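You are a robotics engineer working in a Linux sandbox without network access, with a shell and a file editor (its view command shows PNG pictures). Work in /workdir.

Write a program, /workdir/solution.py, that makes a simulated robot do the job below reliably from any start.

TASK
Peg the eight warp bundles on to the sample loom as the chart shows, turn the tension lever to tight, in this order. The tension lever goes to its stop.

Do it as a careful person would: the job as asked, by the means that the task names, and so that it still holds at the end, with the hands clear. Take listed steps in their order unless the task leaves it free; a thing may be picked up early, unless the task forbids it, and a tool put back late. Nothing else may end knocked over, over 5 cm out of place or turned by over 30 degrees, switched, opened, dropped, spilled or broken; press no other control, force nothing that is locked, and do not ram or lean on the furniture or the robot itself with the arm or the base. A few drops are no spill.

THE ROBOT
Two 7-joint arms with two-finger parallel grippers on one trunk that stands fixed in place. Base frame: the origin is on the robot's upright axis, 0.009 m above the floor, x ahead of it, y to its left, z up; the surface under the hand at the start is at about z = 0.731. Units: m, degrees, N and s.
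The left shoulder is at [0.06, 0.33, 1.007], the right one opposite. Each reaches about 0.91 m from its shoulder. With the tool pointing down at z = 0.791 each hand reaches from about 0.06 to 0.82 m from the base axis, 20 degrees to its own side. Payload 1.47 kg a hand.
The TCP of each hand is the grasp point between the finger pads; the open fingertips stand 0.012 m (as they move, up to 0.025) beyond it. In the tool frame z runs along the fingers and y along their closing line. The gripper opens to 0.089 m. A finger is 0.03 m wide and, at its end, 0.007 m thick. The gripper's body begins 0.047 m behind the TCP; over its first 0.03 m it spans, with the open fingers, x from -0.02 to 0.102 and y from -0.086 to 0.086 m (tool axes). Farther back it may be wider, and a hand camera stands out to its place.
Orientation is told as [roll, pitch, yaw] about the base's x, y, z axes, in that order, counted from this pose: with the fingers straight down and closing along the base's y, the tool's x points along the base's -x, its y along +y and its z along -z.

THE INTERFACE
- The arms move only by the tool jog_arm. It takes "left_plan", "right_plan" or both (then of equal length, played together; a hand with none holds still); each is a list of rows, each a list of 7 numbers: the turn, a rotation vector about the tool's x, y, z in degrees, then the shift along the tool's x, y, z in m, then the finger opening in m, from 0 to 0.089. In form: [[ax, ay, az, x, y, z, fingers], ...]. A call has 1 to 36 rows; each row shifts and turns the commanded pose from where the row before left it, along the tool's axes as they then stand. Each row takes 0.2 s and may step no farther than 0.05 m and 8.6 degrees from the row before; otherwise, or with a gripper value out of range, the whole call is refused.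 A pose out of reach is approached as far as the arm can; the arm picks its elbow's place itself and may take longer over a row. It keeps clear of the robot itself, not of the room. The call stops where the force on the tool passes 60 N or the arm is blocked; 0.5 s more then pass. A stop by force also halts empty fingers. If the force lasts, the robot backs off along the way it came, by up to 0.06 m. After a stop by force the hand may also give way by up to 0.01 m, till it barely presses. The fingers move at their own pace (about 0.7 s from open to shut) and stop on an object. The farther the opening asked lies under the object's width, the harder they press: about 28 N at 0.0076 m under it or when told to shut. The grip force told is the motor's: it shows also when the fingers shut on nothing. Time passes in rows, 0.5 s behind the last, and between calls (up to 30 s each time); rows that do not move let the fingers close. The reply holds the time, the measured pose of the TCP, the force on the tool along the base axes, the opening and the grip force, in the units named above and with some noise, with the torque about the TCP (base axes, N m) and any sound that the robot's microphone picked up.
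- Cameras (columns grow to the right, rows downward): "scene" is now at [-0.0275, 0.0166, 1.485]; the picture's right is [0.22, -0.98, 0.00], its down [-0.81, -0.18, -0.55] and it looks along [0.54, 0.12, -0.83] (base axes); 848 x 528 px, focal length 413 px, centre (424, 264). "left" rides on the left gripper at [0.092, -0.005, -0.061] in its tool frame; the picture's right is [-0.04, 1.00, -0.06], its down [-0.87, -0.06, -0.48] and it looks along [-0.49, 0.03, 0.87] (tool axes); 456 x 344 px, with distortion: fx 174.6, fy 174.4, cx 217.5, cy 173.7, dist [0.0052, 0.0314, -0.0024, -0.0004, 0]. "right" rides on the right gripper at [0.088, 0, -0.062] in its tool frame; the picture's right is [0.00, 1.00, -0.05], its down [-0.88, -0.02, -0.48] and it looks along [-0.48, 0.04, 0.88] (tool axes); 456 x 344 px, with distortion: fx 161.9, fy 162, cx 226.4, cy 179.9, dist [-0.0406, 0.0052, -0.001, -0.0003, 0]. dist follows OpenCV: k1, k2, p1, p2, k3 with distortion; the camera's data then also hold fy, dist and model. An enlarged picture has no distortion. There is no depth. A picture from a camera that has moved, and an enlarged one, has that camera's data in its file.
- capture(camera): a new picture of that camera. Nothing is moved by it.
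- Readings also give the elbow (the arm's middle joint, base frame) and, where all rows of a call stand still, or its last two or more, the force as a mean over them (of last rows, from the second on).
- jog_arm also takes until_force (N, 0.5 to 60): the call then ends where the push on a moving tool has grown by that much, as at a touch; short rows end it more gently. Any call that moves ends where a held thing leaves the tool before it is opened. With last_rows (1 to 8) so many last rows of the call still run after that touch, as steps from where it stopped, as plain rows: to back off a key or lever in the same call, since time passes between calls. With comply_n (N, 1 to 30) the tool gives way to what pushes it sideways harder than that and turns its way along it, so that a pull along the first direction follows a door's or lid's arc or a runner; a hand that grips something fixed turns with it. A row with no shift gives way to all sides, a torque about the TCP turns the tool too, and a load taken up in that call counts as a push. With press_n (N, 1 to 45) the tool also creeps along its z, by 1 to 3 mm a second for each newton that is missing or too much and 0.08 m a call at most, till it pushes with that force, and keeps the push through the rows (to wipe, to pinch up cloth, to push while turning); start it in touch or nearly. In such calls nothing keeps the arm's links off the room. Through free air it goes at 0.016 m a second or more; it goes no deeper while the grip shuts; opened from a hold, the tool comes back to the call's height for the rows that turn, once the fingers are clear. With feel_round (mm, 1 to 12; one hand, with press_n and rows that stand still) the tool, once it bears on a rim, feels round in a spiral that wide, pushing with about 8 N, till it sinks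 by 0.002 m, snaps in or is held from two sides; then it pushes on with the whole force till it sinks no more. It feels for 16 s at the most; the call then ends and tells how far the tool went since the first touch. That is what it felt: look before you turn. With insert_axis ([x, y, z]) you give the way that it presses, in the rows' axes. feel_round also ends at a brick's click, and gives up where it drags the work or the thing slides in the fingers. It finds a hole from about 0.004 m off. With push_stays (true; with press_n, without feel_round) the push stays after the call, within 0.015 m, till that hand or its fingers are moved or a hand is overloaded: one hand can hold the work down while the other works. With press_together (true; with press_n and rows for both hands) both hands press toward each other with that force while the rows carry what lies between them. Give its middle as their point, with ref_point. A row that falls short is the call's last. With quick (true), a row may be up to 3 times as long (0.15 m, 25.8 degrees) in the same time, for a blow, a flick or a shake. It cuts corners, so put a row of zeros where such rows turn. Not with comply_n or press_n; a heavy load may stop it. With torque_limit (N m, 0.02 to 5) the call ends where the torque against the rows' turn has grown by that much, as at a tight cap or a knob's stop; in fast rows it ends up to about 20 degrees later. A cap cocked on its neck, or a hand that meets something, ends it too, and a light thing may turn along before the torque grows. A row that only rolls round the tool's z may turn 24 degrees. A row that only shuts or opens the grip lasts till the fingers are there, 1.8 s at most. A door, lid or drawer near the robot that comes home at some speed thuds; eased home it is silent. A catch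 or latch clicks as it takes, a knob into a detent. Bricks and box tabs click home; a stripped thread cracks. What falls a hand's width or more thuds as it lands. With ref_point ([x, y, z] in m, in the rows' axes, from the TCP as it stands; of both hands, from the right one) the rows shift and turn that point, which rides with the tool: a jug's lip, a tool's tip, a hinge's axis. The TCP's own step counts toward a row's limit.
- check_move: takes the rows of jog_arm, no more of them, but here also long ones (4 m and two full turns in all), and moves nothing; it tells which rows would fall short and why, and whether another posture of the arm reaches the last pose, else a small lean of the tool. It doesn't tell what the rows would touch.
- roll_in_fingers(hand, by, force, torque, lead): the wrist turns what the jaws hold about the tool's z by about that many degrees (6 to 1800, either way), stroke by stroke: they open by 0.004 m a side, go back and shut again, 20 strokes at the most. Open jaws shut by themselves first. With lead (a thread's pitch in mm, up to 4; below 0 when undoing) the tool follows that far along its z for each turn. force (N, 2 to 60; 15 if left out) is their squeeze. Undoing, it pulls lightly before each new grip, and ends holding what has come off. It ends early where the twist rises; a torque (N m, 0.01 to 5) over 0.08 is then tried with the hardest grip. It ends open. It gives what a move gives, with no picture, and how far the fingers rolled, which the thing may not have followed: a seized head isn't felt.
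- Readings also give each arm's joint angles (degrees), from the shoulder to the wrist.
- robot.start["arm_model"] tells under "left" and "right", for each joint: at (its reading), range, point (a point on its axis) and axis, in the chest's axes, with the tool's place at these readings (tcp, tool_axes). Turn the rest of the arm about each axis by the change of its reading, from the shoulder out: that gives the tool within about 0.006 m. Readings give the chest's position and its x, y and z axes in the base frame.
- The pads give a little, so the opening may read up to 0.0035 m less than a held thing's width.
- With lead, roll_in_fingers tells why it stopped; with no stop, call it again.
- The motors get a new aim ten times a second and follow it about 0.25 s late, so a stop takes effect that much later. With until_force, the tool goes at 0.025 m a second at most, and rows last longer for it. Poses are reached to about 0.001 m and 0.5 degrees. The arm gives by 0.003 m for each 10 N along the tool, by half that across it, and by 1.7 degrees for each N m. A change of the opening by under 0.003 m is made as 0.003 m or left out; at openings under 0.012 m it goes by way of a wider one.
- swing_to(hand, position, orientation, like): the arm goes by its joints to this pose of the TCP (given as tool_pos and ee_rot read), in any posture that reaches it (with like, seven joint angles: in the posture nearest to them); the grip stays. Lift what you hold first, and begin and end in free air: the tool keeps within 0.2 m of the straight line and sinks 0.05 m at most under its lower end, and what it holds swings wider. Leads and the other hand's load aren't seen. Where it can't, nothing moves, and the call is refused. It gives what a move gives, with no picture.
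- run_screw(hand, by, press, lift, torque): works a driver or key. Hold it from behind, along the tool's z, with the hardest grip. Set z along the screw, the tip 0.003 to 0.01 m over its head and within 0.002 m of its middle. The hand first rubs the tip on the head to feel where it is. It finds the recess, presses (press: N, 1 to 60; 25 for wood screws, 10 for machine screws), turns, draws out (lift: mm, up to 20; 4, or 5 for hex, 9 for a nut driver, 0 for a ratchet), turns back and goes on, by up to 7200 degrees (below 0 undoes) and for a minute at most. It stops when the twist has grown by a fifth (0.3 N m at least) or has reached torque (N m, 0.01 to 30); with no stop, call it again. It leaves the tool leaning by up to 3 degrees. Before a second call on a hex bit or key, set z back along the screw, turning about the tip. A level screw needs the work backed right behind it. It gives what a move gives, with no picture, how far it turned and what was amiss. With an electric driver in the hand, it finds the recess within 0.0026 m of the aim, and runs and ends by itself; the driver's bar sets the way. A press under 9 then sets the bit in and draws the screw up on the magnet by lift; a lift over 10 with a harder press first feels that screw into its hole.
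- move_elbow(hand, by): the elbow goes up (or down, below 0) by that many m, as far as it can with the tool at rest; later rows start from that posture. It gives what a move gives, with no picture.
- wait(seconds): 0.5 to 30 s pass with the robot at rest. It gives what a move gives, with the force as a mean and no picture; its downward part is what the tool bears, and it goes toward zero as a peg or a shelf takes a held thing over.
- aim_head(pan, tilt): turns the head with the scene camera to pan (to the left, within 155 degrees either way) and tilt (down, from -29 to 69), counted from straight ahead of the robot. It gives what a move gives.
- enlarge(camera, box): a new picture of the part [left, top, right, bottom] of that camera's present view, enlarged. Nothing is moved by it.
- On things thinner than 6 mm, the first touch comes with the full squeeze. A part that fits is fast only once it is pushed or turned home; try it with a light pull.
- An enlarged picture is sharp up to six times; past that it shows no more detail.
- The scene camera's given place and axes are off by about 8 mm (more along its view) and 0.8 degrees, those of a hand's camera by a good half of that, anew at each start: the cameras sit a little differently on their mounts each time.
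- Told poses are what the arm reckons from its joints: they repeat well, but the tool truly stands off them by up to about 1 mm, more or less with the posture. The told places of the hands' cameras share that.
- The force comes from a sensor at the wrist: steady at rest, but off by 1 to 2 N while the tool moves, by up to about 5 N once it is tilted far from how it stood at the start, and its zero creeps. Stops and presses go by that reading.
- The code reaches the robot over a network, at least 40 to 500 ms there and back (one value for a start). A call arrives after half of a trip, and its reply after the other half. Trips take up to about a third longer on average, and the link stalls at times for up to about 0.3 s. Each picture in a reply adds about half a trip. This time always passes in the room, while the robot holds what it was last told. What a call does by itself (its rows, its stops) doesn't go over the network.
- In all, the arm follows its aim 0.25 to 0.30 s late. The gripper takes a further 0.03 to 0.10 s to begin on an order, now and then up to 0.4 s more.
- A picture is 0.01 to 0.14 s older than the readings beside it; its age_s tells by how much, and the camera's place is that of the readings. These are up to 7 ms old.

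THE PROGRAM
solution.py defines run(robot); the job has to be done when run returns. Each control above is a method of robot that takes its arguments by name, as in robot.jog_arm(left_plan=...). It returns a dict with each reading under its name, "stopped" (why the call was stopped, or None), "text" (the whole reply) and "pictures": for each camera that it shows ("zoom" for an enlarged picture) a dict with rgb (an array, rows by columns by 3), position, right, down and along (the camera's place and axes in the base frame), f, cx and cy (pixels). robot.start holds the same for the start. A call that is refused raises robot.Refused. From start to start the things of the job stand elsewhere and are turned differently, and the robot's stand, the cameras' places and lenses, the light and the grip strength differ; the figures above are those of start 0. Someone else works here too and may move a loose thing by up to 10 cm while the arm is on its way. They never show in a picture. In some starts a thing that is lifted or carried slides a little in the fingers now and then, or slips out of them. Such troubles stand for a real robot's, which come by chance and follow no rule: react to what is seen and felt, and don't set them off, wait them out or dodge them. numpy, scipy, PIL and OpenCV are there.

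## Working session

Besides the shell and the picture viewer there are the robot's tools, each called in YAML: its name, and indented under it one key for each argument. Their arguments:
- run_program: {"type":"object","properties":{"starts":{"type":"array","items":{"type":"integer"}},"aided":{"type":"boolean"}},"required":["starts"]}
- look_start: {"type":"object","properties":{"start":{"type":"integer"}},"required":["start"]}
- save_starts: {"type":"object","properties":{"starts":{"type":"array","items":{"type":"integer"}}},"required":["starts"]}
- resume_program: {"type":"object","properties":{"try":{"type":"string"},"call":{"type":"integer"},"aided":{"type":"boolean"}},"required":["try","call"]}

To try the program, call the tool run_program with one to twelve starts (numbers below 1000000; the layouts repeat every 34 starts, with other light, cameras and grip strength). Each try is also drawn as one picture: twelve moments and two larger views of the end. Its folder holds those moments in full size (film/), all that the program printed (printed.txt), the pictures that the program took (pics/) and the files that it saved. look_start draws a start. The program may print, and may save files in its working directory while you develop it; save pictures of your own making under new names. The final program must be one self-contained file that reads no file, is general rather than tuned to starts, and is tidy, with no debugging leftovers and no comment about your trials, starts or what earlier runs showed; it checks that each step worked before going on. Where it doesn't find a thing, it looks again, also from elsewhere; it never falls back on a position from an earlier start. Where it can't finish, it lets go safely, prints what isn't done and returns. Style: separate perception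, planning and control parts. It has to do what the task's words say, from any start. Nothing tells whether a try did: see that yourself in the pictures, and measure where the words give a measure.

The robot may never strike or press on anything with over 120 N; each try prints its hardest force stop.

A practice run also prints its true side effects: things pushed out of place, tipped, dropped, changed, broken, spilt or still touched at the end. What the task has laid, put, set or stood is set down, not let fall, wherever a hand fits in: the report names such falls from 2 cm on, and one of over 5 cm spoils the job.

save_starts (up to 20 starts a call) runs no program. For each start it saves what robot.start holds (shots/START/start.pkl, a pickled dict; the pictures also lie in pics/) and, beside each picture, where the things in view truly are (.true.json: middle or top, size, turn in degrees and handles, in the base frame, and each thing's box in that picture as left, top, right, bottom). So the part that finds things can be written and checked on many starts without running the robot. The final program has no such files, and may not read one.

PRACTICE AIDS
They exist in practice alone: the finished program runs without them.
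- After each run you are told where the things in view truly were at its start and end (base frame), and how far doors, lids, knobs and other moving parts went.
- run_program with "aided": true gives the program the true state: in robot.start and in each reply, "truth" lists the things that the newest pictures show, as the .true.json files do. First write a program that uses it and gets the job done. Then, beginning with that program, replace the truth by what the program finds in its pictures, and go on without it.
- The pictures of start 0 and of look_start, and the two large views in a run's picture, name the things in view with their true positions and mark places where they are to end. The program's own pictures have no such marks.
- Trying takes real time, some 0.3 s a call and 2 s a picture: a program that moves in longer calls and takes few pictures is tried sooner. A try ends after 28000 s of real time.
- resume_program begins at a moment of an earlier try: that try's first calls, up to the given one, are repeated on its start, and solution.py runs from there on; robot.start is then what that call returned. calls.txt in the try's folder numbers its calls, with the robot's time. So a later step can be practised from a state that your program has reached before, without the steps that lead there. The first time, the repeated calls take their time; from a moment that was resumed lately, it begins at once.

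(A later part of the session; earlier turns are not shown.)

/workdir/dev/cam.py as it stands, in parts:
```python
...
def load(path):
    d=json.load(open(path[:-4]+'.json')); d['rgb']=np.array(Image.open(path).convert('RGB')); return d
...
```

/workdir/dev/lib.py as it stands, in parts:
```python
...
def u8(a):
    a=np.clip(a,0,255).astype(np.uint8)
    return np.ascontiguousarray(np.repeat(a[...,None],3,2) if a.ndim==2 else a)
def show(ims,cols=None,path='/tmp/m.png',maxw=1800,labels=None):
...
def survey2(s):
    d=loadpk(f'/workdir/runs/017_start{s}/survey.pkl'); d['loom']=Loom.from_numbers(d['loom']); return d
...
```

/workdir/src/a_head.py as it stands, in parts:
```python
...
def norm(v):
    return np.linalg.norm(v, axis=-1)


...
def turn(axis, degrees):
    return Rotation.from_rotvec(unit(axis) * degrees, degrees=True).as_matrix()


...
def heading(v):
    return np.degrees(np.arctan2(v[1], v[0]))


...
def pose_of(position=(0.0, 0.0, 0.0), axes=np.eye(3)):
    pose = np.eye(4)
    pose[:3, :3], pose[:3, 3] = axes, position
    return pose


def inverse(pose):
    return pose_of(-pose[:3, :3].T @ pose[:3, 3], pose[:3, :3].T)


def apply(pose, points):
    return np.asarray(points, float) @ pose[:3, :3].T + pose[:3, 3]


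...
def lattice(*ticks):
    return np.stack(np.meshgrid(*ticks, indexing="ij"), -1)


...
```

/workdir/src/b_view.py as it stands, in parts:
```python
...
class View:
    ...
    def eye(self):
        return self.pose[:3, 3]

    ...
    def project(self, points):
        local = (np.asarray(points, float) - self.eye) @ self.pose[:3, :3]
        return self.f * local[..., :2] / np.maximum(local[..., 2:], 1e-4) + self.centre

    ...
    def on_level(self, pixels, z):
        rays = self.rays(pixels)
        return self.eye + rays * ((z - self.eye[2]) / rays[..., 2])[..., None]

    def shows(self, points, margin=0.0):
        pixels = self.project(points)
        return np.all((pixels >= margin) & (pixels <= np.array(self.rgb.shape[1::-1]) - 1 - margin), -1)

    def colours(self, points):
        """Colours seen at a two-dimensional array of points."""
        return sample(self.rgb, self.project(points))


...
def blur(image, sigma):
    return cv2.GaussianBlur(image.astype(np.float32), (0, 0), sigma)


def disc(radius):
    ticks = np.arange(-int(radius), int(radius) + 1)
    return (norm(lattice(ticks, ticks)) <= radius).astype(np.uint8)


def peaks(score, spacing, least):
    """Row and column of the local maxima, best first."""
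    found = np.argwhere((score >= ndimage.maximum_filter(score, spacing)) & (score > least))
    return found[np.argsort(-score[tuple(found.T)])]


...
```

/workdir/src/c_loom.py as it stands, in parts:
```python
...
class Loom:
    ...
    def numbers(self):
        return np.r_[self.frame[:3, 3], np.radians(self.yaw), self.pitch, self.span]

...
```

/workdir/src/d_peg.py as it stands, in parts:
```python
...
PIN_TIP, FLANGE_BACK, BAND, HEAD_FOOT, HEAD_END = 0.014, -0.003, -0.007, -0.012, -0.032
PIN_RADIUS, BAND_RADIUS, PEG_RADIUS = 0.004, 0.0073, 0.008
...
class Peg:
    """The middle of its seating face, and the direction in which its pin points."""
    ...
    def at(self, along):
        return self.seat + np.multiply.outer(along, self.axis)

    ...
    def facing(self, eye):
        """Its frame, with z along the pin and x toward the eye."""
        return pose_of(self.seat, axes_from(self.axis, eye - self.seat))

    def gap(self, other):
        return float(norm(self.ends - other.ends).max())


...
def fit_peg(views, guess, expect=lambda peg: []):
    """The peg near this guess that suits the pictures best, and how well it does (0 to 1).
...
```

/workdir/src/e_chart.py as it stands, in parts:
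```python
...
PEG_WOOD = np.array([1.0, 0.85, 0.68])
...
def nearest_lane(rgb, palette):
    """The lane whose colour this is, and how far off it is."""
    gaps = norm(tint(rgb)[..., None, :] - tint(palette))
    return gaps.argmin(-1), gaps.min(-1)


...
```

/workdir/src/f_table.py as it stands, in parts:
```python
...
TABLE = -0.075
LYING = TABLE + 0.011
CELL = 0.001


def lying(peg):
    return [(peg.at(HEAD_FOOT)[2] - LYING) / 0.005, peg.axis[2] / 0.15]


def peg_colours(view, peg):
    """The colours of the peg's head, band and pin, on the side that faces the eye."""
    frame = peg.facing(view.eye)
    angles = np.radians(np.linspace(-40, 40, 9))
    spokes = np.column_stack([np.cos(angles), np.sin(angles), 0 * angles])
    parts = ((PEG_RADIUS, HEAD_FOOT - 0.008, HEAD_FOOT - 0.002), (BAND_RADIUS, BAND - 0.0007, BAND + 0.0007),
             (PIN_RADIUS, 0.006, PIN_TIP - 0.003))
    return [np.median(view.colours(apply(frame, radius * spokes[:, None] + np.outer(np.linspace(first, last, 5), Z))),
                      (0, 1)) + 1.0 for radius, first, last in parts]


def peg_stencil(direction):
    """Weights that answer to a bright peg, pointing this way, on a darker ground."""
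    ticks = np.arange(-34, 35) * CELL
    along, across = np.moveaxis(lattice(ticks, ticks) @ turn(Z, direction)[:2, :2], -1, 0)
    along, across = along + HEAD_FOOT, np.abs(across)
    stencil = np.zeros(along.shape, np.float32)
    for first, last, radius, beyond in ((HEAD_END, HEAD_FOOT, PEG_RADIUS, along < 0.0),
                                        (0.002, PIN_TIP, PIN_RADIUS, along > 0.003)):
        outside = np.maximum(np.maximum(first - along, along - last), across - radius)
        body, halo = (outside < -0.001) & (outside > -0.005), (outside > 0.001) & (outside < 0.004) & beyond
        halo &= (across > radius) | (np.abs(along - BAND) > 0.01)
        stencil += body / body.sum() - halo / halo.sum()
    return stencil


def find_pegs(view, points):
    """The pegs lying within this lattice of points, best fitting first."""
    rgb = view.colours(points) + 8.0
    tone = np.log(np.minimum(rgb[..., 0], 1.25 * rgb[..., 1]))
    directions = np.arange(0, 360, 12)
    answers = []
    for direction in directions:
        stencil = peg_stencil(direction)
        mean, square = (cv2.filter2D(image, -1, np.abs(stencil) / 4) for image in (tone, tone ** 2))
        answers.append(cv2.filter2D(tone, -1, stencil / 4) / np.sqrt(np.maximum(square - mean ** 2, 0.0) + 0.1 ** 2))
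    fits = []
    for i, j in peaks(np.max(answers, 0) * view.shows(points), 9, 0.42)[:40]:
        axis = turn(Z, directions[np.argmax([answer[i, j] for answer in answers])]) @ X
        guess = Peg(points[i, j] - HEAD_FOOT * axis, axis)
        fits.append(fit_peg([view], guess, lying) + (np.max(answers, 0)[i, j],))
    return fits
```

View /tmp/m.png

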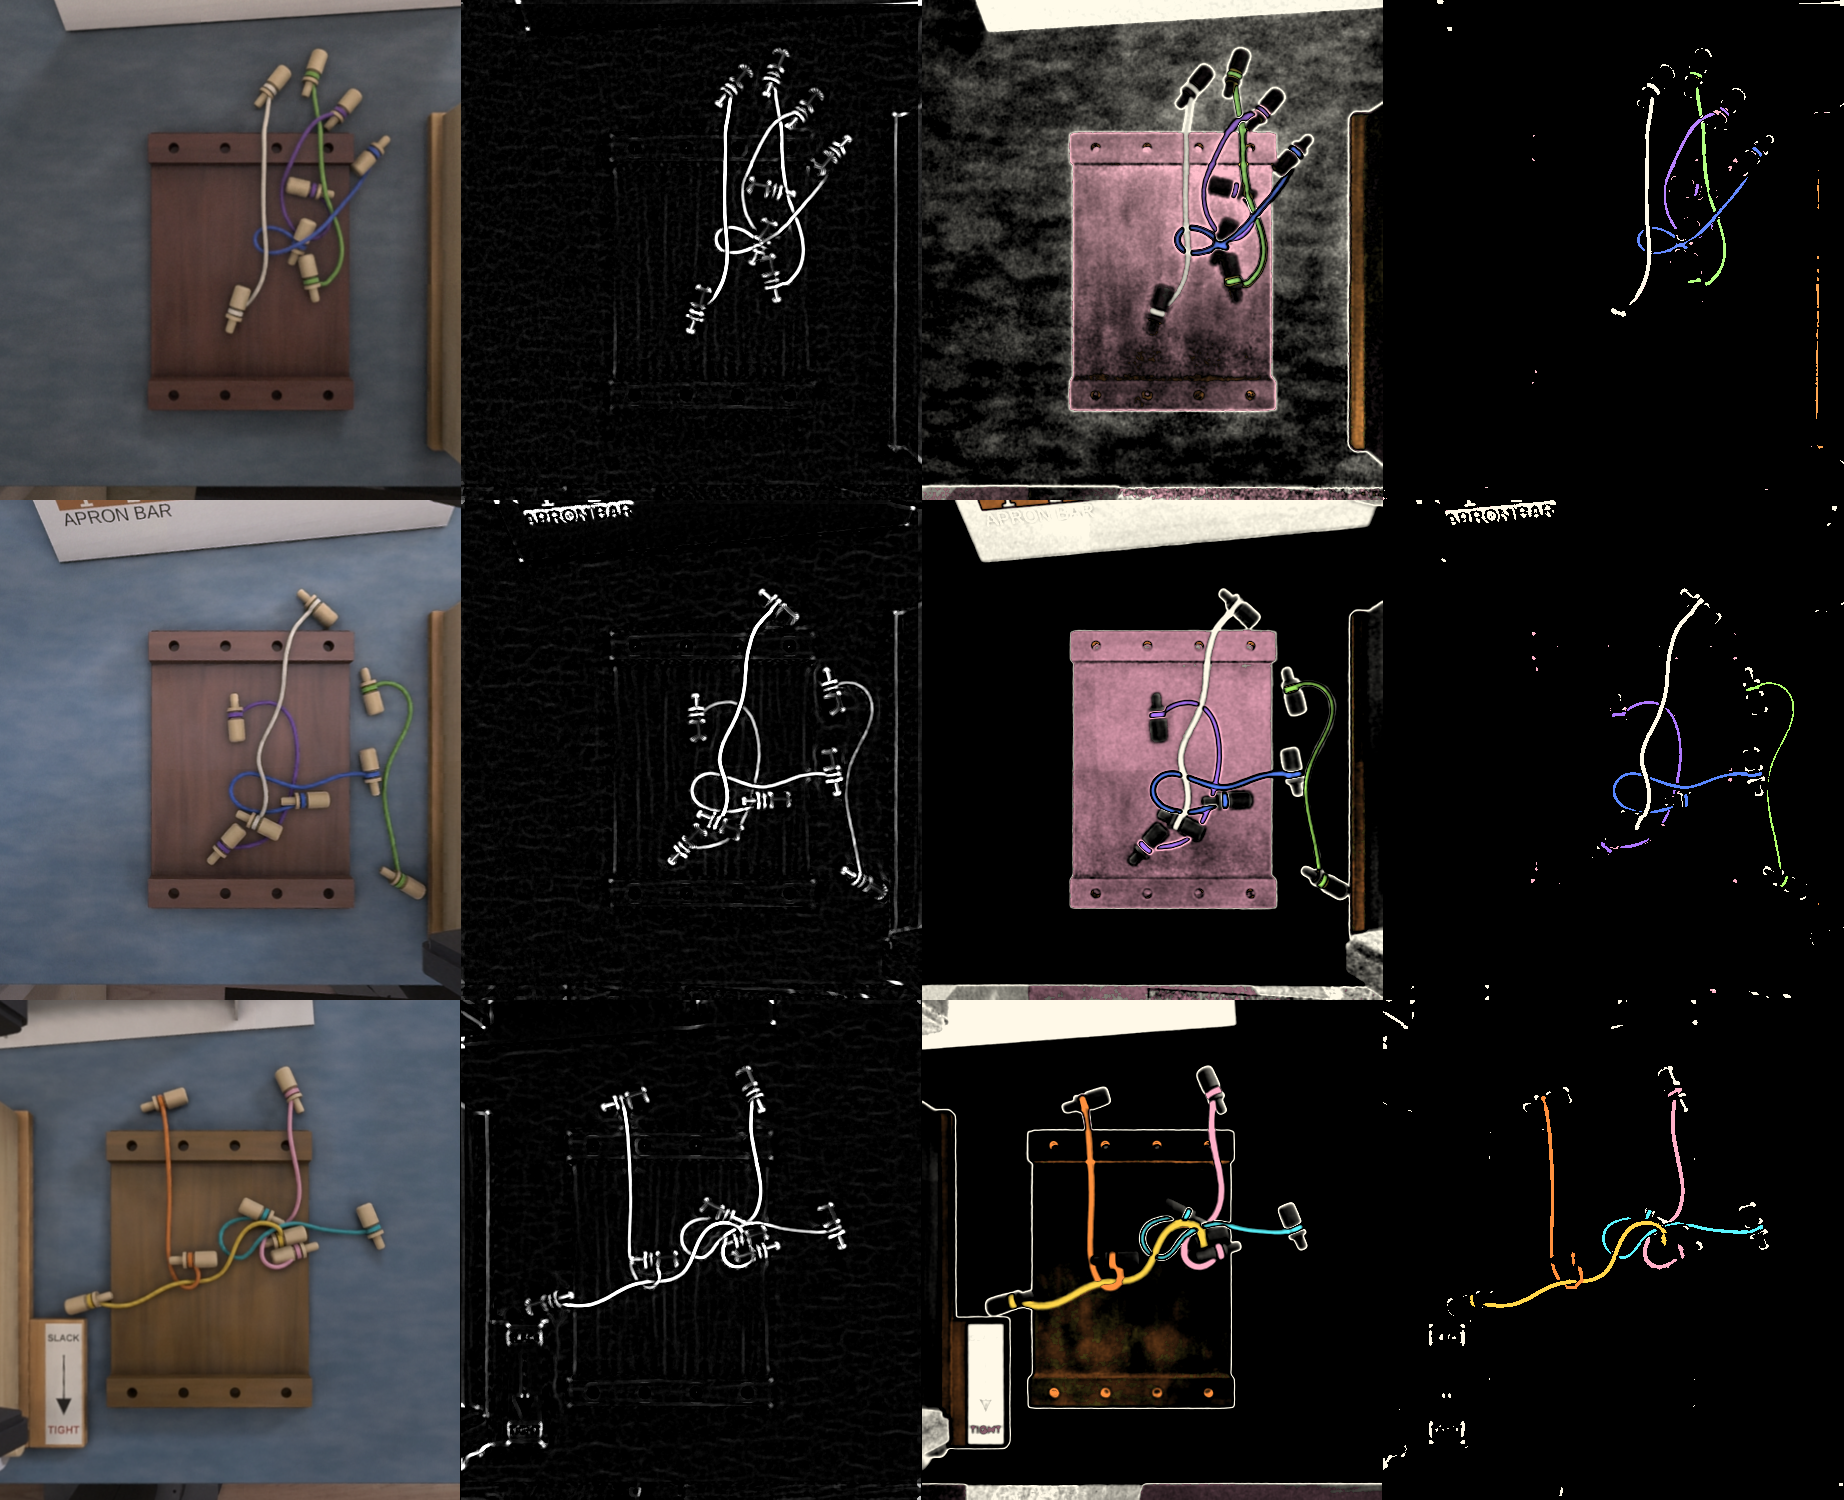

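```bash
cd /workdir && python3 - <<'E'
s=open('src/f_table.py').read()
s=s[:s.index('def find_pegs')]
s=s.replace('''CELL = 0.001


def lying''','''CELL = 0.001
PLAN = lattice(np.arange(-0.14, 0.42, CELL), np.arange(-0.70, 0.70, CELL), [LYING])[:, :, 0]
LOOM_AREA = (np.abs(PLAN[..., 1]) < 0.155) & (np.abs(PLAN[..., 0] - 0.10) < 0.175)


@dataclass
class Bundle:
    """What is seen of one bundle: its pegs, points of its cord, and the lanes of those that lie across it."""
    lane: int
    pegs: list
    cord: np.ndarray
    under: set


def cells(points):
    """The indices into PLAN of these points."""
    index = np.round((np.asarray(points) - PLAN[0, 0])[..., :2] / CELL).astype(int)
    return tuple(np.moveaxis(np.clip(index, 0, np.array(PLAN.shape[:2]) - 1), -1, 0))


def footprint(points):
    """The cells of PLAN within the hull of these points."""
    hull = cv2.convexHull(np.column_stack(cells(points)[::-1]).astype(np.int32))
    return cv2.fillConvexPoly(np.zeros(PLAN.shape[:2], np.uint8), hull, 1) > 0


def grown(mask, by):
    return cv2.dilate(mask.astype(np.uint8), disc(by / CELL)) > 0


def lying''')
s+='''def find_pegs(view, area, level=LYING, least=0.55):
    """The pegs that lie in this area of PLAN."""
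    window = ndimage.find_objects(grown(area, 0.02).astype(int))[0]
    points = PLAN[window] + (level - LYING) * Z
    rgb = view.colours(points) + 8.0
    tone = np.log(np.minimum(rgb[..., 0], 1.25 * rgb[..., 1]))
    directions = np.arange(0, 360, 12)
    answers = []
    for direction in directions:
        stencil = peg_stencil(direction)
        mean, square = (cv2.filter2D(image, -1, np.abs(stencil) / 4) for image in (tone, tone ** 2))
        answers.append(cv2.filter2D(tone, -1, stencil / 4) / np.sqrt(np.maximum(square - mean ** 2, 0.0) + 0.1 ** 2))
    pegs = []
    for i, j in peaks(np.max(answers, 0) * (view.shows(points) & area[window]), 9, least)[:40]:
        if any(norm(points[i, j] - peg.at(HEAD_FOOT)) < 0.011 for peg in pegs):
            continue
        axis = turn(Z, directions[np.argmax([answer[i, j] for answer in answers])]) @ X
        found, share = fit_peg([view], Peg(points[i, j] - HEAD_FOOT * axis, axis), lying)
        if share > 0.53 and all(norm(found.at(HEAD_FOOT) - peg.at(HEAD_FOOT)) > 0.011 for peg in pegs):
            pegs.append(found)
    return pegs


def white_balance(view, pegs):
    """The gains that give the heads of these pegs the colour of their wood."""
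    return 170.0 * PEG_WOOD / np.median([peg_colours(view, peg)[0] for peg in pegs], 0)


def cord_lanes(rgb, palette):
    """For each cell the lane of the cord that is seen there, or -1."""
    tones = blur(np.sqrt(rgb + 4.0), 0.6)
    ridge = np.zeros(rgb.shape[:2])
    for direction in np.arange(0.0, 180.0, 22.5):
        step = np.round(4.2 * turn(Z, direction)[:2, 0]).astype(int)
        sides = np.maximum(np.roll(tones, step, (0, 1)), np.roll(tones, -step, (0, 1)))
        ridge = np.maximum(ridge, (tones - sides).max(-1))
    lanes = np.full(ridge.shape, -1)
    nearest, gaps = nearest_lane(blur(rgb, 0.7)[ridge > 0.6], palette)
    lanes[ridge > 0.6] = np.where(gaps < 0.15, nearest, -1)
    return lanes


def peg_cells(view, peg):
    """The cells of PLAN that the peg hides from the eye."""
    across = peg.facing(view.eye)[:3, 1]
    parts = (((HEAD_END, 0.0), PEG_RADIUS), ((0.0, PIN_TIP), PIN_RADIUS))
    corners = [np.vstack([peg.at(ends) + side * radius * across for side in (-1, 1)]) for ends, radius in parts]
    return np.any([footprint(view.on_level(view.project(four), LYING)) for four in corners], 0)


def follow_cord(pegs, cord):
    """Join the pieces of a cord, starting from its pegs. Returns the cells of the pieces and those of each gap."""
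    labels, count = ndimage.label(pegs | grown(cord, CELL), np.ones((3, 3)))
    sizes = np.bincount(labels[cord], minlength=count + 1)
    pieces = {k: np.argwhere(labels == k) for k in {*np.unique(labels[pegs]), *np.flatnonzero(sizes >= 14)}}
    joined, gaps = pieces.pop(labels[pegs][0]), []
    while pieces:
        tree = cKDTree(joined)
        k = min(pieces, key=lambda k: tree.query(pieces[k])[0].min())
        distances, nearest = tree.query(pieces[k])
        if distances.min() * CELL < 0.035:
            ends = joined[nearest[distances.argmin()]], pieces[k][distances.argmin()]
            gaps.append(tuple(np.linspace(*ends, 30).round().astype(int).T))
        elif k not in labels[pegs]:
            del pieces[k]
            continue
        joined = np.vstack([joined, pieces.pop(k)])
    return tuple(joined[cord[tuple(joined.T)]].T), gaps


def find_bundles(view, pegs, palette):
    """Sort the pegs by their bands' colours, and follow the cords between them."""
    if not pegs:
        return []
    gains = white_balance(view, pegs)
    lanes = [int(nearest_lane(peg_colours(view, peg)[1] * gains, palette)[0]) for peg in pegs]
    pairs = {lane: [peg for peg, its in zip(pegs, lanes) if its == lane] for lane in lanes}
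    bodies = {lane: np.any([peg_cells(view, peg) for peg in pair], 0) for lane, pair in pairs.items()}
    wood = np.any(list(bodies.values()), 0)
    rgb = view.colours(PLAN) * gains
    seen = np.where(view.shows(PLAN) & ~grown(wood, 0.002), cord_lanes(rgb, palette), -1)
    shown = {lane: (seen == lane) | body for lane, body in bodies.items()}
    bundles = []
    for lane, body in bodies.items():
        cord, gaps = follow_cord(grown(body, 0.002), seen == lane)
        on_top, misfit = nearest_lane(rgb[body & ~grown(~body, 0.002)], palette)
        under = {other for other in bodies if other != lane and (
            any(shown[other][gap].any() for gap in gaps) or np.sum((on_top == other) & (misfit < 0.09)) > 12)}
        bundles.append(Bundle(lane, pairs[lane], np.vstack([PLAN[part] for part in [cord, *gaps]]), under))
    return bundles


def find_furniture(view):
    """The corners of the boards in view, and the cells covered by the pale things that stand behind them."""
    rgb = blur(view.colours(PLAN), 1.5)
    usable = view.shows(PLAN) & ~LOOM_AREA & (PLAN[..., 0] > -0.09)
    warmth, brightness = np.log((rgb[..., 0] + 8.0) / (rgb[..., 2] + 8.0)), rgb.min(-1)
    is_table = usable & (warmth < np.percentile(warmth[usable], 40))

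    def solid(mask, radius):
        mask = cv2.morphologyEx((mask & usable).astype(np.uint8), cv2.MORPH_CLOSE, disc(5))
        return cv2.morphologyEx(mask, cv2.MORPH_OPEN, disc(radius / CELL))

    pale = solid((brightness > 1.5 * np.median(brightness[is_table])) & (PLAN[..., 0] > 0.2), 0.012)
    warm = solid(warmth > np.median(warmth[is_table]) + 0.3, 0.04)
    boxes = [cv2.minAreaRect(outline) for outline in cv2.findContours(warm, cv2.RETR_EXTERNAL, cv2.CHAIN_APPROX_NONE)[0]]
    boards = [PLAN[0, 0] + cv2.boxPoints(box) @ [Y, X] * CELL for box in boxes
              if 0.17 < min(box[1]) * CELL < 0.24 and 0.24 < max(box[1]) * CELL < 0.32]
    return boards, pale > 0


'''
open('src/f_table.py','w').write(s)
E
cat > dev/e_table.py <<'E'
exec(open('/workdir/dev/lib.py').read())
R=pickle.load(open('/tmp/pegs.pkl','rb'))
NAMES={'purple':(.45,.25,.7),'pink':(.95,.55,.7),'green':(.35,.6,.2),'blue':(.2,.35,.8),'teal':(.15,.6,.6),'yellow':(.95,.8,.25),'orange':(.95,.45,.15),'cream':(.95,.92,.82)}
def names(pal): return [list(NAMES)[nearest_lane(c,np.array(list(NAMES.values())))[0]] for c in pal]
ims=[]
for s,h in [(int(a[:-1]),{'l':'left','r':'right'}[a[-1]]) for a in sys.argv[1:]]:
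    d=survey2(s); v=d[h]; pal=d['palette']; pegs=[Peg(f[0],f[1]) for f in R[s,h] if f[2]>0.55]; N=names(pal)
    t0=time.time(); B=find_bundles(v,pegs,pal); t1=time.time(); boards,pale=find_furniture(v)
    print(s,h,round(t1-t0,1),round(time.time()-t1,1),{N[b.lane]:(len(b.pegs),[N[u] for u in b.under]) for b in B},[(b.min(0)[:2].round(3).tolist(),b.max(0)[:2].round(3).tolist()) for b in boards])
    im=u8(v.colours(PLAN)*white_balance(v,pegs)*1.2); im[pale&(np.indices(pale.shape).sum(0)%6==0)]=(255,0,0)
    for b in boards: m=footprint(b); im[m&grown(~m,0.001)]=(0,255,0)
    for b in B: im[cells(b.cord[::7])]=255
    y0=0.1 if h=='left' else -0.58; j=int((y0+0.7)*1000)
    ims.append(im[:,j:j+480][::-1,::-1])
show(ims,4,maxw=1920,labels=sys.argv[1:])
E
rm -f /tmp/m.png; python3 dev/e_table.py 0l 0r 1l 1r 2r 5l 6l 6r 7l 8l 8r 9r
```

```text
0 left 0.5 0.2 {'green': (2, []), 'cream': (2, ['purple']), 'blue': (2, ['purple', 'cream']), 'purple': (2, [])} [([-0.028, 0.229], [0.248, 0.43])]
0 right 0.4 0.2 {'orange': (2, []), 'yellow': (2, []), 'teal': (2, ['pink']), 'pink': (2, ['orange'])} [([-0.029, -0.429], [0.247, -0.229])]
1 left 0.4 0.2 {'cream': (2, ['purple']), 'purple': (2, ['green', 'cream']), 'green': (2, []), 'blue': (2, ['cream'])} [([-0.03, 0.226], [0.25, 0.43])]
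1 right 0.4 0.2 {'teal': (2, ['yellow']), 'orange': (2, []), 'yellow': (2, ['pink', 'teal', 'orange']), 'pink': (2, ['teal', 'yellow'])} [([-0.031, -0.433], [0.252, -0.226])]
2 right 0.4 0.2 {'yellow': (2, ['pink', 'orange']), 'orange': (2, ['pink']), 'teal': (2, []), 'pink': (2, ['yellow', 'orange'])} [([-0.032, -0.442], [0.25, -0.219])]
5 left 0.5 0.2 {'blue': (2, ['cream']), 'purple': (2, []), 'cream': (2, []), 'green': (2, [])} [([-0.029, 0.232], [0.248, 0.429])]
6 left 0.4 0.2 {'green': (2, []), 'cream': (2, []), 'blue': (2, ['cream']), 'purple': (2, ['green', 'cream'])} [([-0.029, 0.231], [0.248, 0.428])]
6 right 0.4 0.2 {'teal': (2, ['yellow']), 'yellow': (2, ['pink']), 'orange': (2, []), 'pink': (2, ['yellow'])} [([-0.028, -0.431], [0.248, -0.232])]
7 left 0.5 0.2 {'blue': (2, ['cream']), 'cream': (2, []), 'purple': (2, ['blue', 'cream']), 'green': (2, [])} [([-0.029, 0.231], [0.25, 0.43])]
8 left 0.4 0.2 {'green': (2, ['purple', 'blue', 'cream']), 'cream': (2, []), 'blue': (2, ['cream']), 'purple': (2, [])} [([-0.03, 0.233], [0.246, 0.429])]
8 right 0.4 0.2 {'orange': (2, []), 'teal': (2, []), 'pink': (2, ['yellow']), 'yellow': (2, ['pink'])} [([-0.026, -0.429], [0.253, -0.229])]
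9 right 0.4 0.2 {'yellow': (2, []), 'pink': (2, ['teal', 'orange']), 'teal': (2, ['yellow']), 'orange': (2, ['yellow'])} [([-0.027, -0.429], [0.252, -0.23])]
```

View /tmp/m.png

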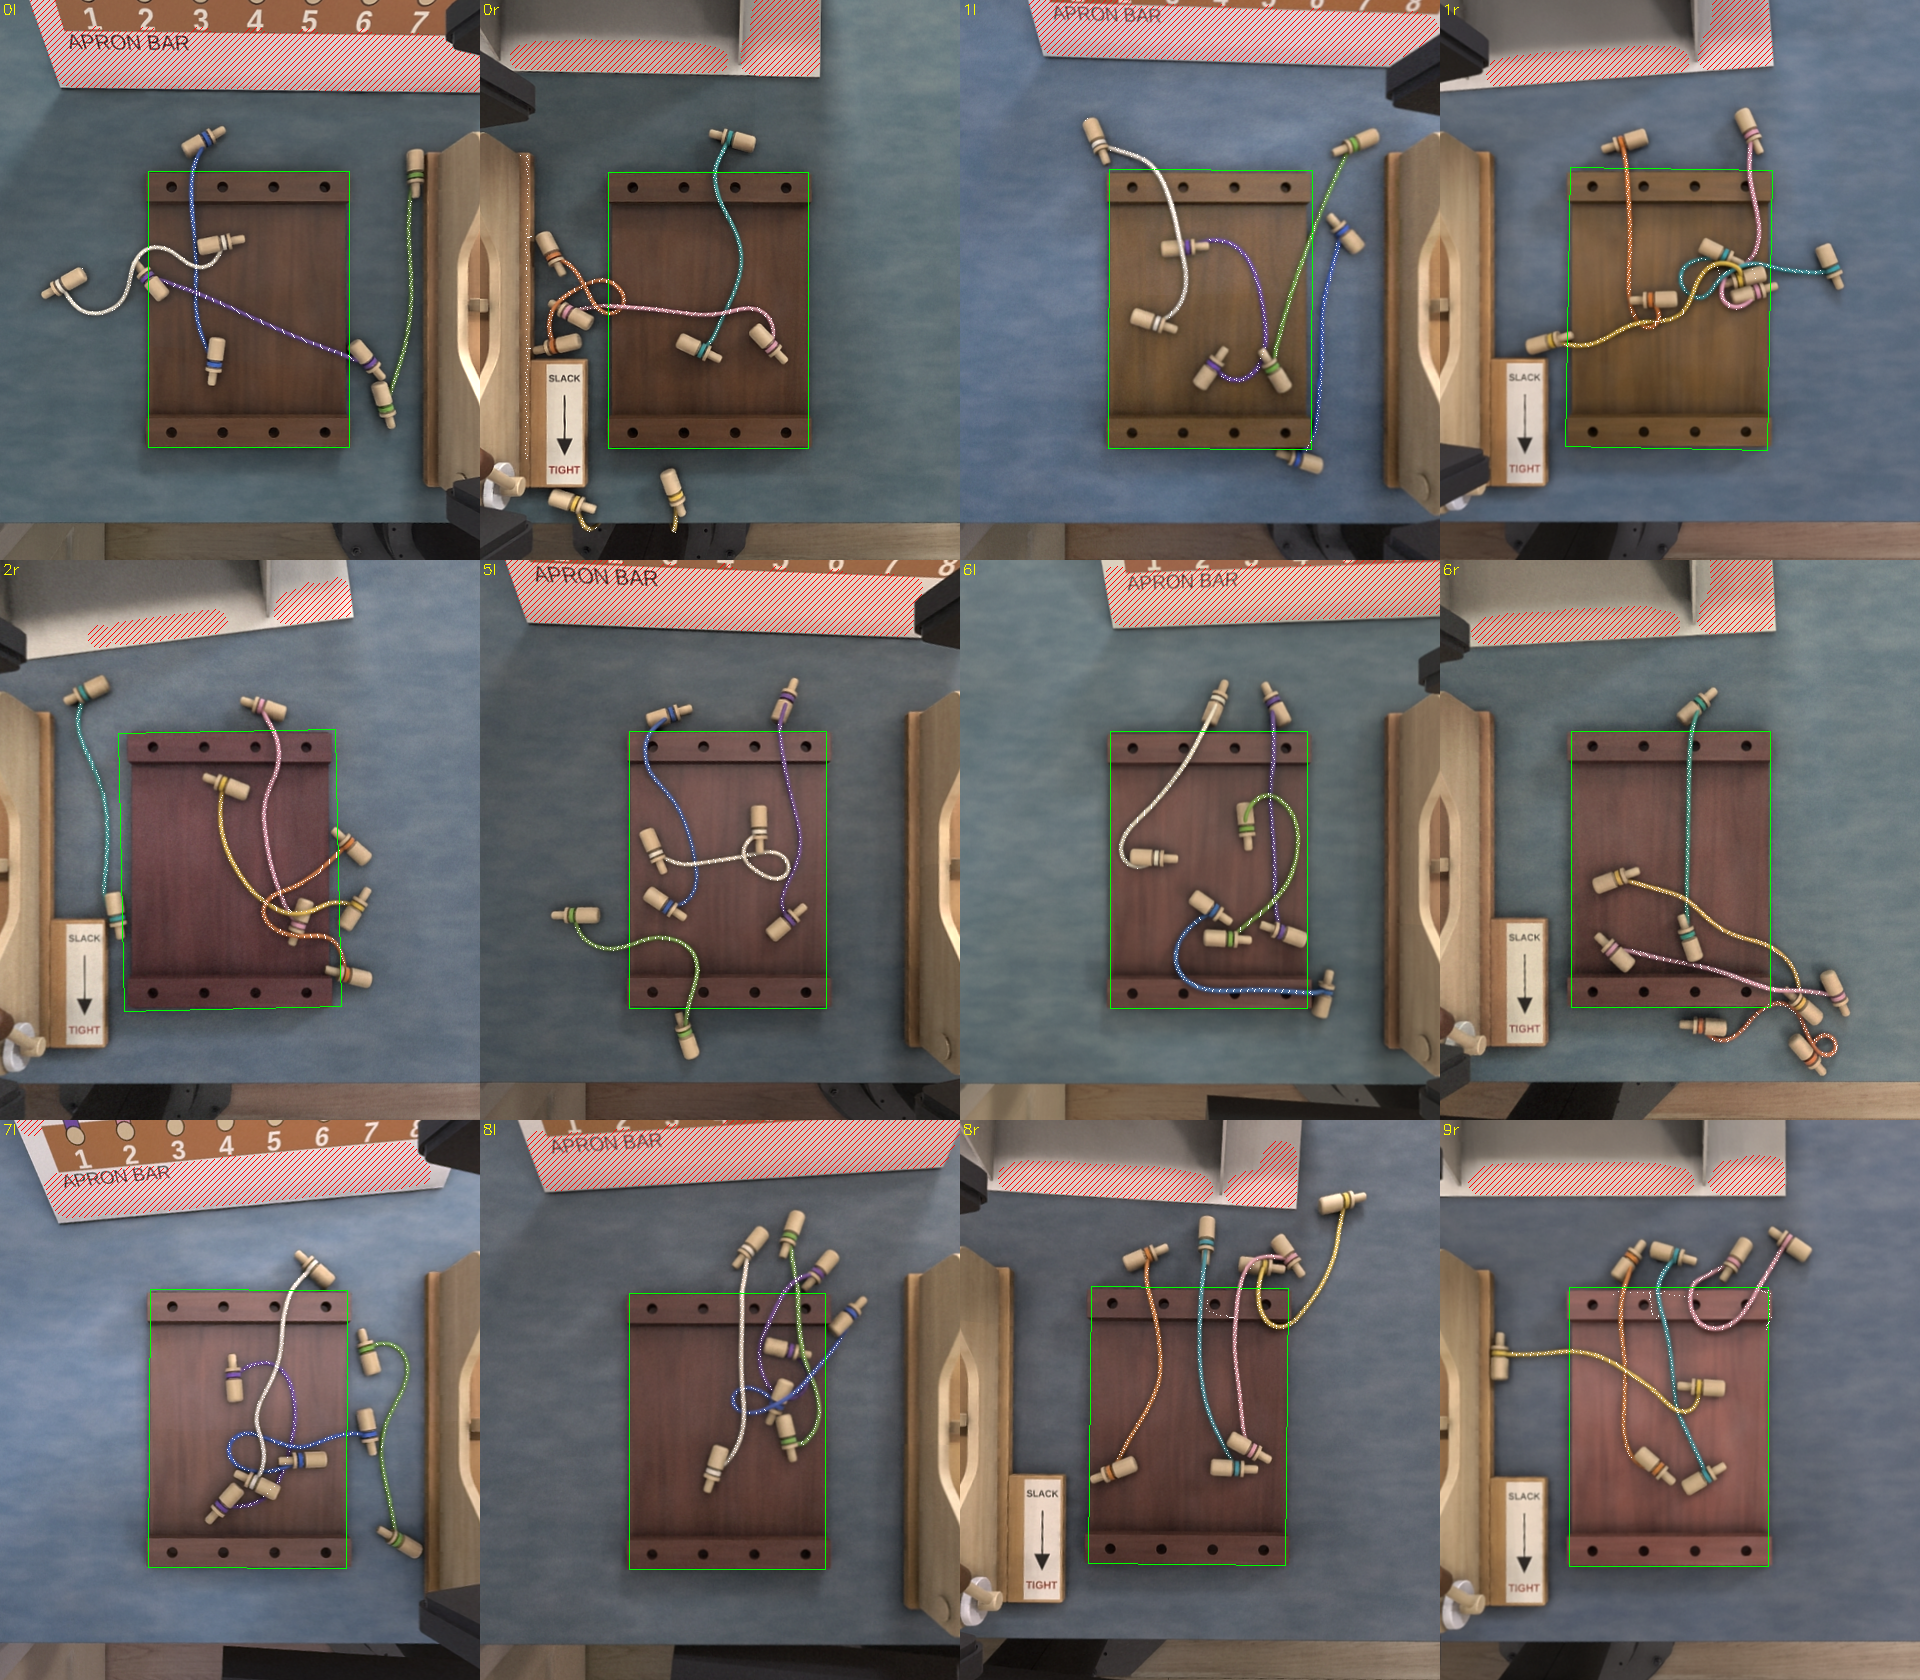

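```bash
cd /workdir && python3 - <<'E'
s=open('src/f_table.py').read()
a=s.index('def cord_lanes'); b=s.index('def peg_cells')
s=s[:a]+'''def cord_lanes(rgb, wood, palette):
    """For each cell the lane of the cord that is seen there, or -1. On the wood of pegs only its colour tells."""
    tones = blur(np.sqrt(rgb + 4.0), 0.6)
    ridge = np.zeros(wood.shape)
    for direction in np.arange(0.0, 180.0, 22.5):
        step = np.round(4.2 * turn(Z, direction)[:2, 0]).astype(int)
        sides = np.maximum(np.roll(tones, step, (0, 1)), np.roll(tones, -step, (0, 1)))
        ridge = np.maximum(ridge, (tones - sides).max(-1))
    lanes, likely = np.full(wood.shape, -1), (ridge > 0.6) | wood
    nearest, gaps = nearest_lane(blur(rgb, 0.7)[likely], palette)
    lanes[likely] = np.where(gaps < np.where(wood[likely], 0.1, 0.15), nearest, -1)
    broad = np.any([ndimage.binary_opening(lanes == lane, np.ones((2, 2))) for lane in np.unique(lanes[wood])], 0)
    return np.where(broad | ~wood, lanes, -1)


'''+s[b:]
a=s.index('    wood = np.any(list(bodies'); b=s.index('def find_furniture')
s=s[:a]+'''    seen = cord_lanes(view.colours(PLAN) * gains, grown(np.any(list(bodies.values()), 0), 0.002), palette)
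    seen[~view.shows(PLAN) | LOOM_AREA] = -1
    cords = {lane: follow_cord(grown(body, 0.002), seen == lane) for lane, body in bodies.items()}
    bundles = []
    for lane, (cord, gaps) in cords.items():
        under = {other for other, (across, _) in cords.items() if other != lane and (
            np.any(gaps & grown(across, CELL)) or np.sum(gaps & bodies[other]) > 4 or np.sum(across & bodies[lane]) > 12)}
        bundles.append(Bundle(lane, pairs[lane], PLAN[(cord | gaps) & ~bodies[lane]], under))
    return bundles


'''+s[b:]
a=s.index('def follow_cord'); b=s.index('def find_bundles')
s=s[:a]+'''def follow_cord(pegs, cord):
    """Join up the pieces of a cord, beginning at its pegs. Returns the cells where it shows and where it is hidden."""
    labels, count = ndimage.label(pegs | grown(cord, CELL), np.ones((3, 3)))
    sizes, anchored = np.bincount(labels[cord], minlength=count + 1), set(labels[pegs])
    pieces = {k: np.argwhere(labels == k) for k in anchored | set(np.flatnonzero(sizes >= 30))}
    joined, hidden = [min(anchored)], np.zeros_like(cord)
    while len(joined) < len(pieces):
        tree = cKDTree(np.vstack([pieces[k] for k in joined]))
        k = min(pieces.keys() - joined, key=lambda k: tree.query(pieces[k])[0].min())
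        distances, nearest = tree.query(pieces[k])
        if distances.min() * CELL < 0.035:
            ends = tree.data[nearest[distances.argmin()]], pieces[k][distances.argmin()]
            hidden[tuple(np.linspace(*ends, 40).round().astype(int).T)] = True
        elif k not in anchored:
            del pieces[k]
            continue
        joined.append(k)
    return cord & np.isin(labels, joined), hidden


'''+s[b:]
s=s.replace('def find_furniture(view):','def find_furniture(view, pegs):')
s=s.replace('''    usable = view.shows(PLAN) & ~LOOM_AREA & (PLAN[..., 0] > -0.09)
''','''    taken = np.any([LOOM_AREA] + [peg_cells(view, peg) for peg in pegs], 0)
    usable = view.shows(PLAN) & ~grown(taken, 0.003) & (PLAN[..., 0] > -0.09)
''')
s=s.replace('''    def solid(mask, radius):
        mask = cv2.morphologyEx((mask & usable).astype(np.uint8), cv2.MORPH_CLOSE, disc(5))
        return cv2.morphologyEx(mask, cv2.MORPH_OPEN, disc(radius / CELL))

    pale = solid((brightness > 1.5 * np.median(brightness[is_table])) & (PLAN[..., 0] > 0.2), 0.012)
    warm = solid(warmth > np.median(warmth[is_table]) + 0.3, 0.04)
''','''    def solid(mask, radius):
        mask = (mask & usable).astype(np.uint8)
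        for operation, size in ((cv2.MORPH_OPEN, 0.005), (cv2.MORPH_CLOSE, 0.009), (cv2.MORPH_OPEN, radius)):
            mask = cv2.morphologyEx(mask, operation, disc(size / CELL))
        return mask

    pale = solid((brightness > 1.45 * np.median(brightness[is_table])) & (PLAN[..., 0] > 0.2), 0.008)
    warm = solid(warmth > np.median(warmth[is_table]) + 0.3, 0.012)
''')
open('src/f_table.py','w').write(s)
E
sed -i 's/find_furniture(v)/find_furniture(v,pegs)/' dev/e_table.py
rm -f /tmp/m.png; python3 dev/e_table.py 0l 0r 1l 1r 2l 2r 3l 3r 5l 5r 6l 6r 7l 7r 8l 8r 9l 9r 10l 10r 11l 11r
```

```text
0 left 0.5 0.1 {'green': (2, []), 'cream': (2, []), 'blue': (2, ['purple', 'cream']), 'purple': (2, ['cream'])} [([-0.028, 0.228], [0.248, 0.433])]
0 right 0.4 0.1 {'orange': (2, []), 'yellow': (2, []), 'teal': (2, ['pink']), 'pink': (2, ['orange'])} [([-0.029, -0.432], [0.247, -0.221])]
1 left 0.4 0.1 {'cream': (2, []), 'purple': (2, ['green', 'cream']), 'green': (2, []), 'blue': (2, [])} [([-0.029, 0.225], [0.25, 0.432])]
1 right 0.4 0.1 {'teal': (2, ['yellow']), 'orange': (2, []), 'yellow': (2, ['pink', 'orange']), 'pink': (2, ['teal', 'yellow'])} [([-0.028, -0.433], [0.252, -0.22])]
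2 left 0.4 0.1 {'cream': (2, []), 'blue': (2, []), 'purple': (2, []), 'green': (2, [])} [([-0.03, 0.229], [0.249, 0.435])]
2 right 0.4 0.1 {'yellow': (2, ['orange']), 'orange': (2, []), 'teal': (2, []), 'pink': (2, ['yellow', 'orange'])} [([-0.028, -0.433], [0.25, -0.227])]
3 left 0.4 0.1 {'green': (2, []), 'purple': (2, []), 'blue': (2, ['purple']), 'cream': (2, [])} [([-0.029, 0.228], [0.248, 0.431])]
3 right 0.4 0.1 {'orange': (2, []), 'yellow': (2, []), 'teal': (1, []), 'pink': (2, [])} [([-0.032, -0.44], [0.251, -0.225])]
5 left 0.5 0.1 {'blue': (2, ['cream']), 'purple': (2, []), 'cream': (2, []), 'green': (2, [])} [([-0.029, 0.228], [0.248, 0.431])]
5 right 0.4 0.1 {'pink': (2, []), 'orange': (2, []), 'teal': (2, []), 'yellow': (2, [])} [([-0.03, -0.435], [0.255, -0.225])]
6 left 0.4 0.1 {'green': (2, []), 'cream': (2, ['purple']), 'blue': (2, []), 'purple': (2, ['green', 'cream'])} [([-0.029, 0.228], [0.248, 0.431])]
6 right 0.4 0.1 {'teal': (2, ['yellow']), 'yellow': (2, ['pink', 'orange']), 'orange': (2, []), 'pink': (2, [])} [([-0.032, -0.434], [0.248, -0.225])]
7 left 0.5 0.1 {'blue': (2, ['cream']), 'cream': (2, []), 'purple': (2, ['blue', 'cream']), 'green': (2, [])} [([-0.028, 0.227], [0.25, 0.432])]
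7 right 0.4 0.1 {'pink': (2, []), 'orange': (2, []), 'teal': (2, []), 'yellow': (2, ['pink'])} [([-0.029, -0.43], [0.248, -0.221])]
8 left 0.4 0.1 {'green': (2, ['purple', 'blue', 'cream']), 'cream': (2, ['green']), 'blue': (2, ['cream']), 'purple': (2, [])} [([-0.03, 0.228], [0.247, 0.432])]
8 right 0.4 0.1 {'orange': (2, []), 'teal': (2, []), 'pink': (2, []), 'yellow': (2, ['pink'])} [([-0.026, -0.435], [0.256, -0.225])]
9 left 0.4 0.1 {'purple': (2, []), 'blue': (2, []), 'cream': (2, []), 'green': (2, ['cream'])} [([-0.032, 0.227], [0.246, 0.432])]
9 right 0.4 0.1 {'yellow': (2, []), 'pink': (2, ['teal']), 'teal': (2, ['yellow']), 'orange': (2, ['yellow'])} [([-0.027, -0.432], [0.252, -0.221])]
10 left 0.4 0.1 {'blue': (2, ['purple', 'cream']), 'cream': (2, []), 'green': (2, []), 'purple': (2, ['blue'])} [([-0.027, 0.226], [0.249, 0.431])]
10 right 0.4 0.1 {'pink': (2, []), 'yellow': (2, []), 'orange': (2, ['teal']), 'teal': (2, [])} [([-0.027, -0.433], [0.251, -0.227])]
11 left 0.4 0.1 {'green': (2, ['cream']), 'purple': (2, ['green']), 'cream': (2, ['green']), 'blue': (1, [])} [([-0.029, 0.227], [0.247, 0.432])]
11 right 0.4 0.1 {'teal': (2, []), 'orange': (2, []), 'pink': (2, []), 'yellow': (1, [])} []
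```

```bash
cd /workdir && python3 - <<'E'
s=open('src/f_table.py').read()
s=s.replace('''def follow_cord(pegs, cord):''','''def follow_cord(pegs, cord, wood):''')
s=s.replace("np.bincount(labels[cord], minlength=count + 1)","np.bincount(labels[cord & ~wood], minlength=count + 1)").replace("sizes >= 30","sizes >= 22")
s=s.replace('''    seen = cord_lanes(view.colours(PLAN) * gains, grown(np.any(list(bodies.values()), 0), 0.002), palette)
''','''    wood = grown(np.any(list(bodies.values()), 0), 0.002)
    seen = cord_lanes(view.colours(PLAN) * gains, wood, palette)
''').replace("seen == lane) for lane","seen == lane, wood) for lane")
s=s.replace('''def find_furniture''','''def rectangle(outline):
    """The frame, with x along its length, and the half sides of the rectangle that fits most of this outline."""
    points = PLAN[outline[:, 0, 1], outline[:, 0, 0]]

    def frame(numbers):
        return pose_of([*numbers[:2], TABLE], turn(Z, np.degrees(numbers[2])))

    def misses(numbers):
        return np.max(np.abs(apply(inverse(frame(numbers)), points)[:, :2]) - numbers[3:], 1)

    length = np.linalg.eigh(np.cov(points.T))[1][:, -1]
    fit = optimize.least_squares(misses, [*points.mean(0)[:2], np.radians(heading(length)), 0.14, 0.10],
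                                 loss="cauchy", f_scale=0.003)
    return frame(fit.x), fit.x[3:]


def find_furniture''')
a=s.index('    boxes = [cv2.minAreaRect')
s=s[:a]+'''    outlines = cv2.findContours(warm, cv2.RETR_EXTERNAL, cv2.CHAIN_APPROX_NONE)[0]
    boards = [rectangle(outline) for outline in outlines if 0.04 < cv2.contourArea(outline) * CELL ** 2 < 0.08]
    return boards, pale > 0


'''
s=s.replace('"""The corners of the boards in view,','"""The boards in view,')
open('src/f_table.py','w').write(s)
s=open('dev/e_table.py').read()
s=s.replace("boards,pale=find_furniture(v,pegs)","boards,pale=find_furniture(v,pegs); boards=[apply(F,[[a*hs[0],b*hs[1],0] for a in (-1,1) for b in (-1,1)]) for F,hs in boards]")
open('dev/e_table.py','w').write(s)
E
rm -f /tmp/m.png; python3 dev/e_table.py 0r 1r 2r 3r 5r 6l 6r 7r 8l 8r 9r; python3 dev/e_table.py 9l 10l 11l 11r
```

```text
0 right 0.5 0.1 {'orange': (2, []), 'yellow': (2, []), 'teal': (2, ['pink']), 'pink': (2, ['orange'])} [([-0.029, -0.429], [0.247, -0.231])]
1 right 0.4 0.1 {'teal': (2, ['yellow']), 'orange': (2, []), 'yellow': (2, ['pink', 'orange']), 'pink': (2, ['teal', 'yellow'])} [([-0.028, -0.429], [0.249, -0.231])]
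2 right 0.4 0.1 {'yellow': (2, ['orange']), 'orange': (2, []), 'teal': (2, []), 'pink': (2, ['yellow', 'orange'])} [([-0.028, -0.429], [0.247, -0.232])]
3 right 0.4 0.1 {'orange': (2, []), 'yellow': (2, []), 'teal': (1, []), 'pink': (2, [])} [([-0.027, -0.428], [0.246, -0.232])]
5 right 0.4 0.1 {'pink': (2, []), 'orange': (2, []), 'teal': (2, []), 'yellow': (2, [])} [([-0.027, -0.429], [0.248, -0.232])]
6 left 0.4 0.1 {'green': (2, []), 'cream': (2, []), 'blue': (2, []), 'purple': (2, ['green'])} [([-0.029, 0.232], [0.246, 0.428])]
6 right 0.4 0.1 {'teal': (2, ['yellow']), 'yellow': (2, ['pink', 'orange']), 'orange': (2, []), 'pink': (2, [])} [([-0.027, -0.429], [0.248, -0.233])]
7 right 0.4 0.1 {'pink': (2, []), 'orange': (2, []), 'teal': (2, []), 'yellow': (2, ['pink'])} [([-0.029, -0.427], [0.248, -0.228])]
8 left 0.5 0.1 {'green': (2, ['purple', 'blue']), 'cream': (2, []), 'blue': (2, ['cream']), 'purple': (2, [])} [([-0.029, 0.233], [0.245, 0.429])]
8 right 0.4 0.1 {'orange': (2, []), 'teal': (2, []), 'pink': (2, []), 'yellow': (2, ['pink'])} [([-0.025, -0.428], [0.251, -0.23])]
9 right 0.4 0.1 {'yellow': (2, []), 'pink': (2, ['teal']), 'teal': (2, ['yellow']), 'orange': (2, ['yellow'])} [([-0.027, -0.429], [0.25, -0.231])]
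9 left 0.4 0.1 {'purple': (2, []), 'blue': (2, []), 'cream': (2, []), 'green': (2, ['cream'])} [([-0.031, 0.231], [0.246, 0.429])]
10 left 0.4 0.1 {'blue': (2, ['purple', 'cream']), 'cream': (2, []), 'green': (2, []), 'purple': (2, ['blue'])} [([-0.027, 0.231], [0.248, 0.428])]
11 left 0.4 0.1 {'green': (2, []), 'purple': (2, ['green']), 'cream': (2, ['green']), 'blue': (1, [])} [([-0.029, 0.231], [0.247, 0.429])]
11 right 0.4 0.1 {'teal': (2, []), 'orange': (2, []), 'pink': (2, []), 'yellow': (1, [])} [([-0.028, -0.428], [0.248, -0.23])]
```

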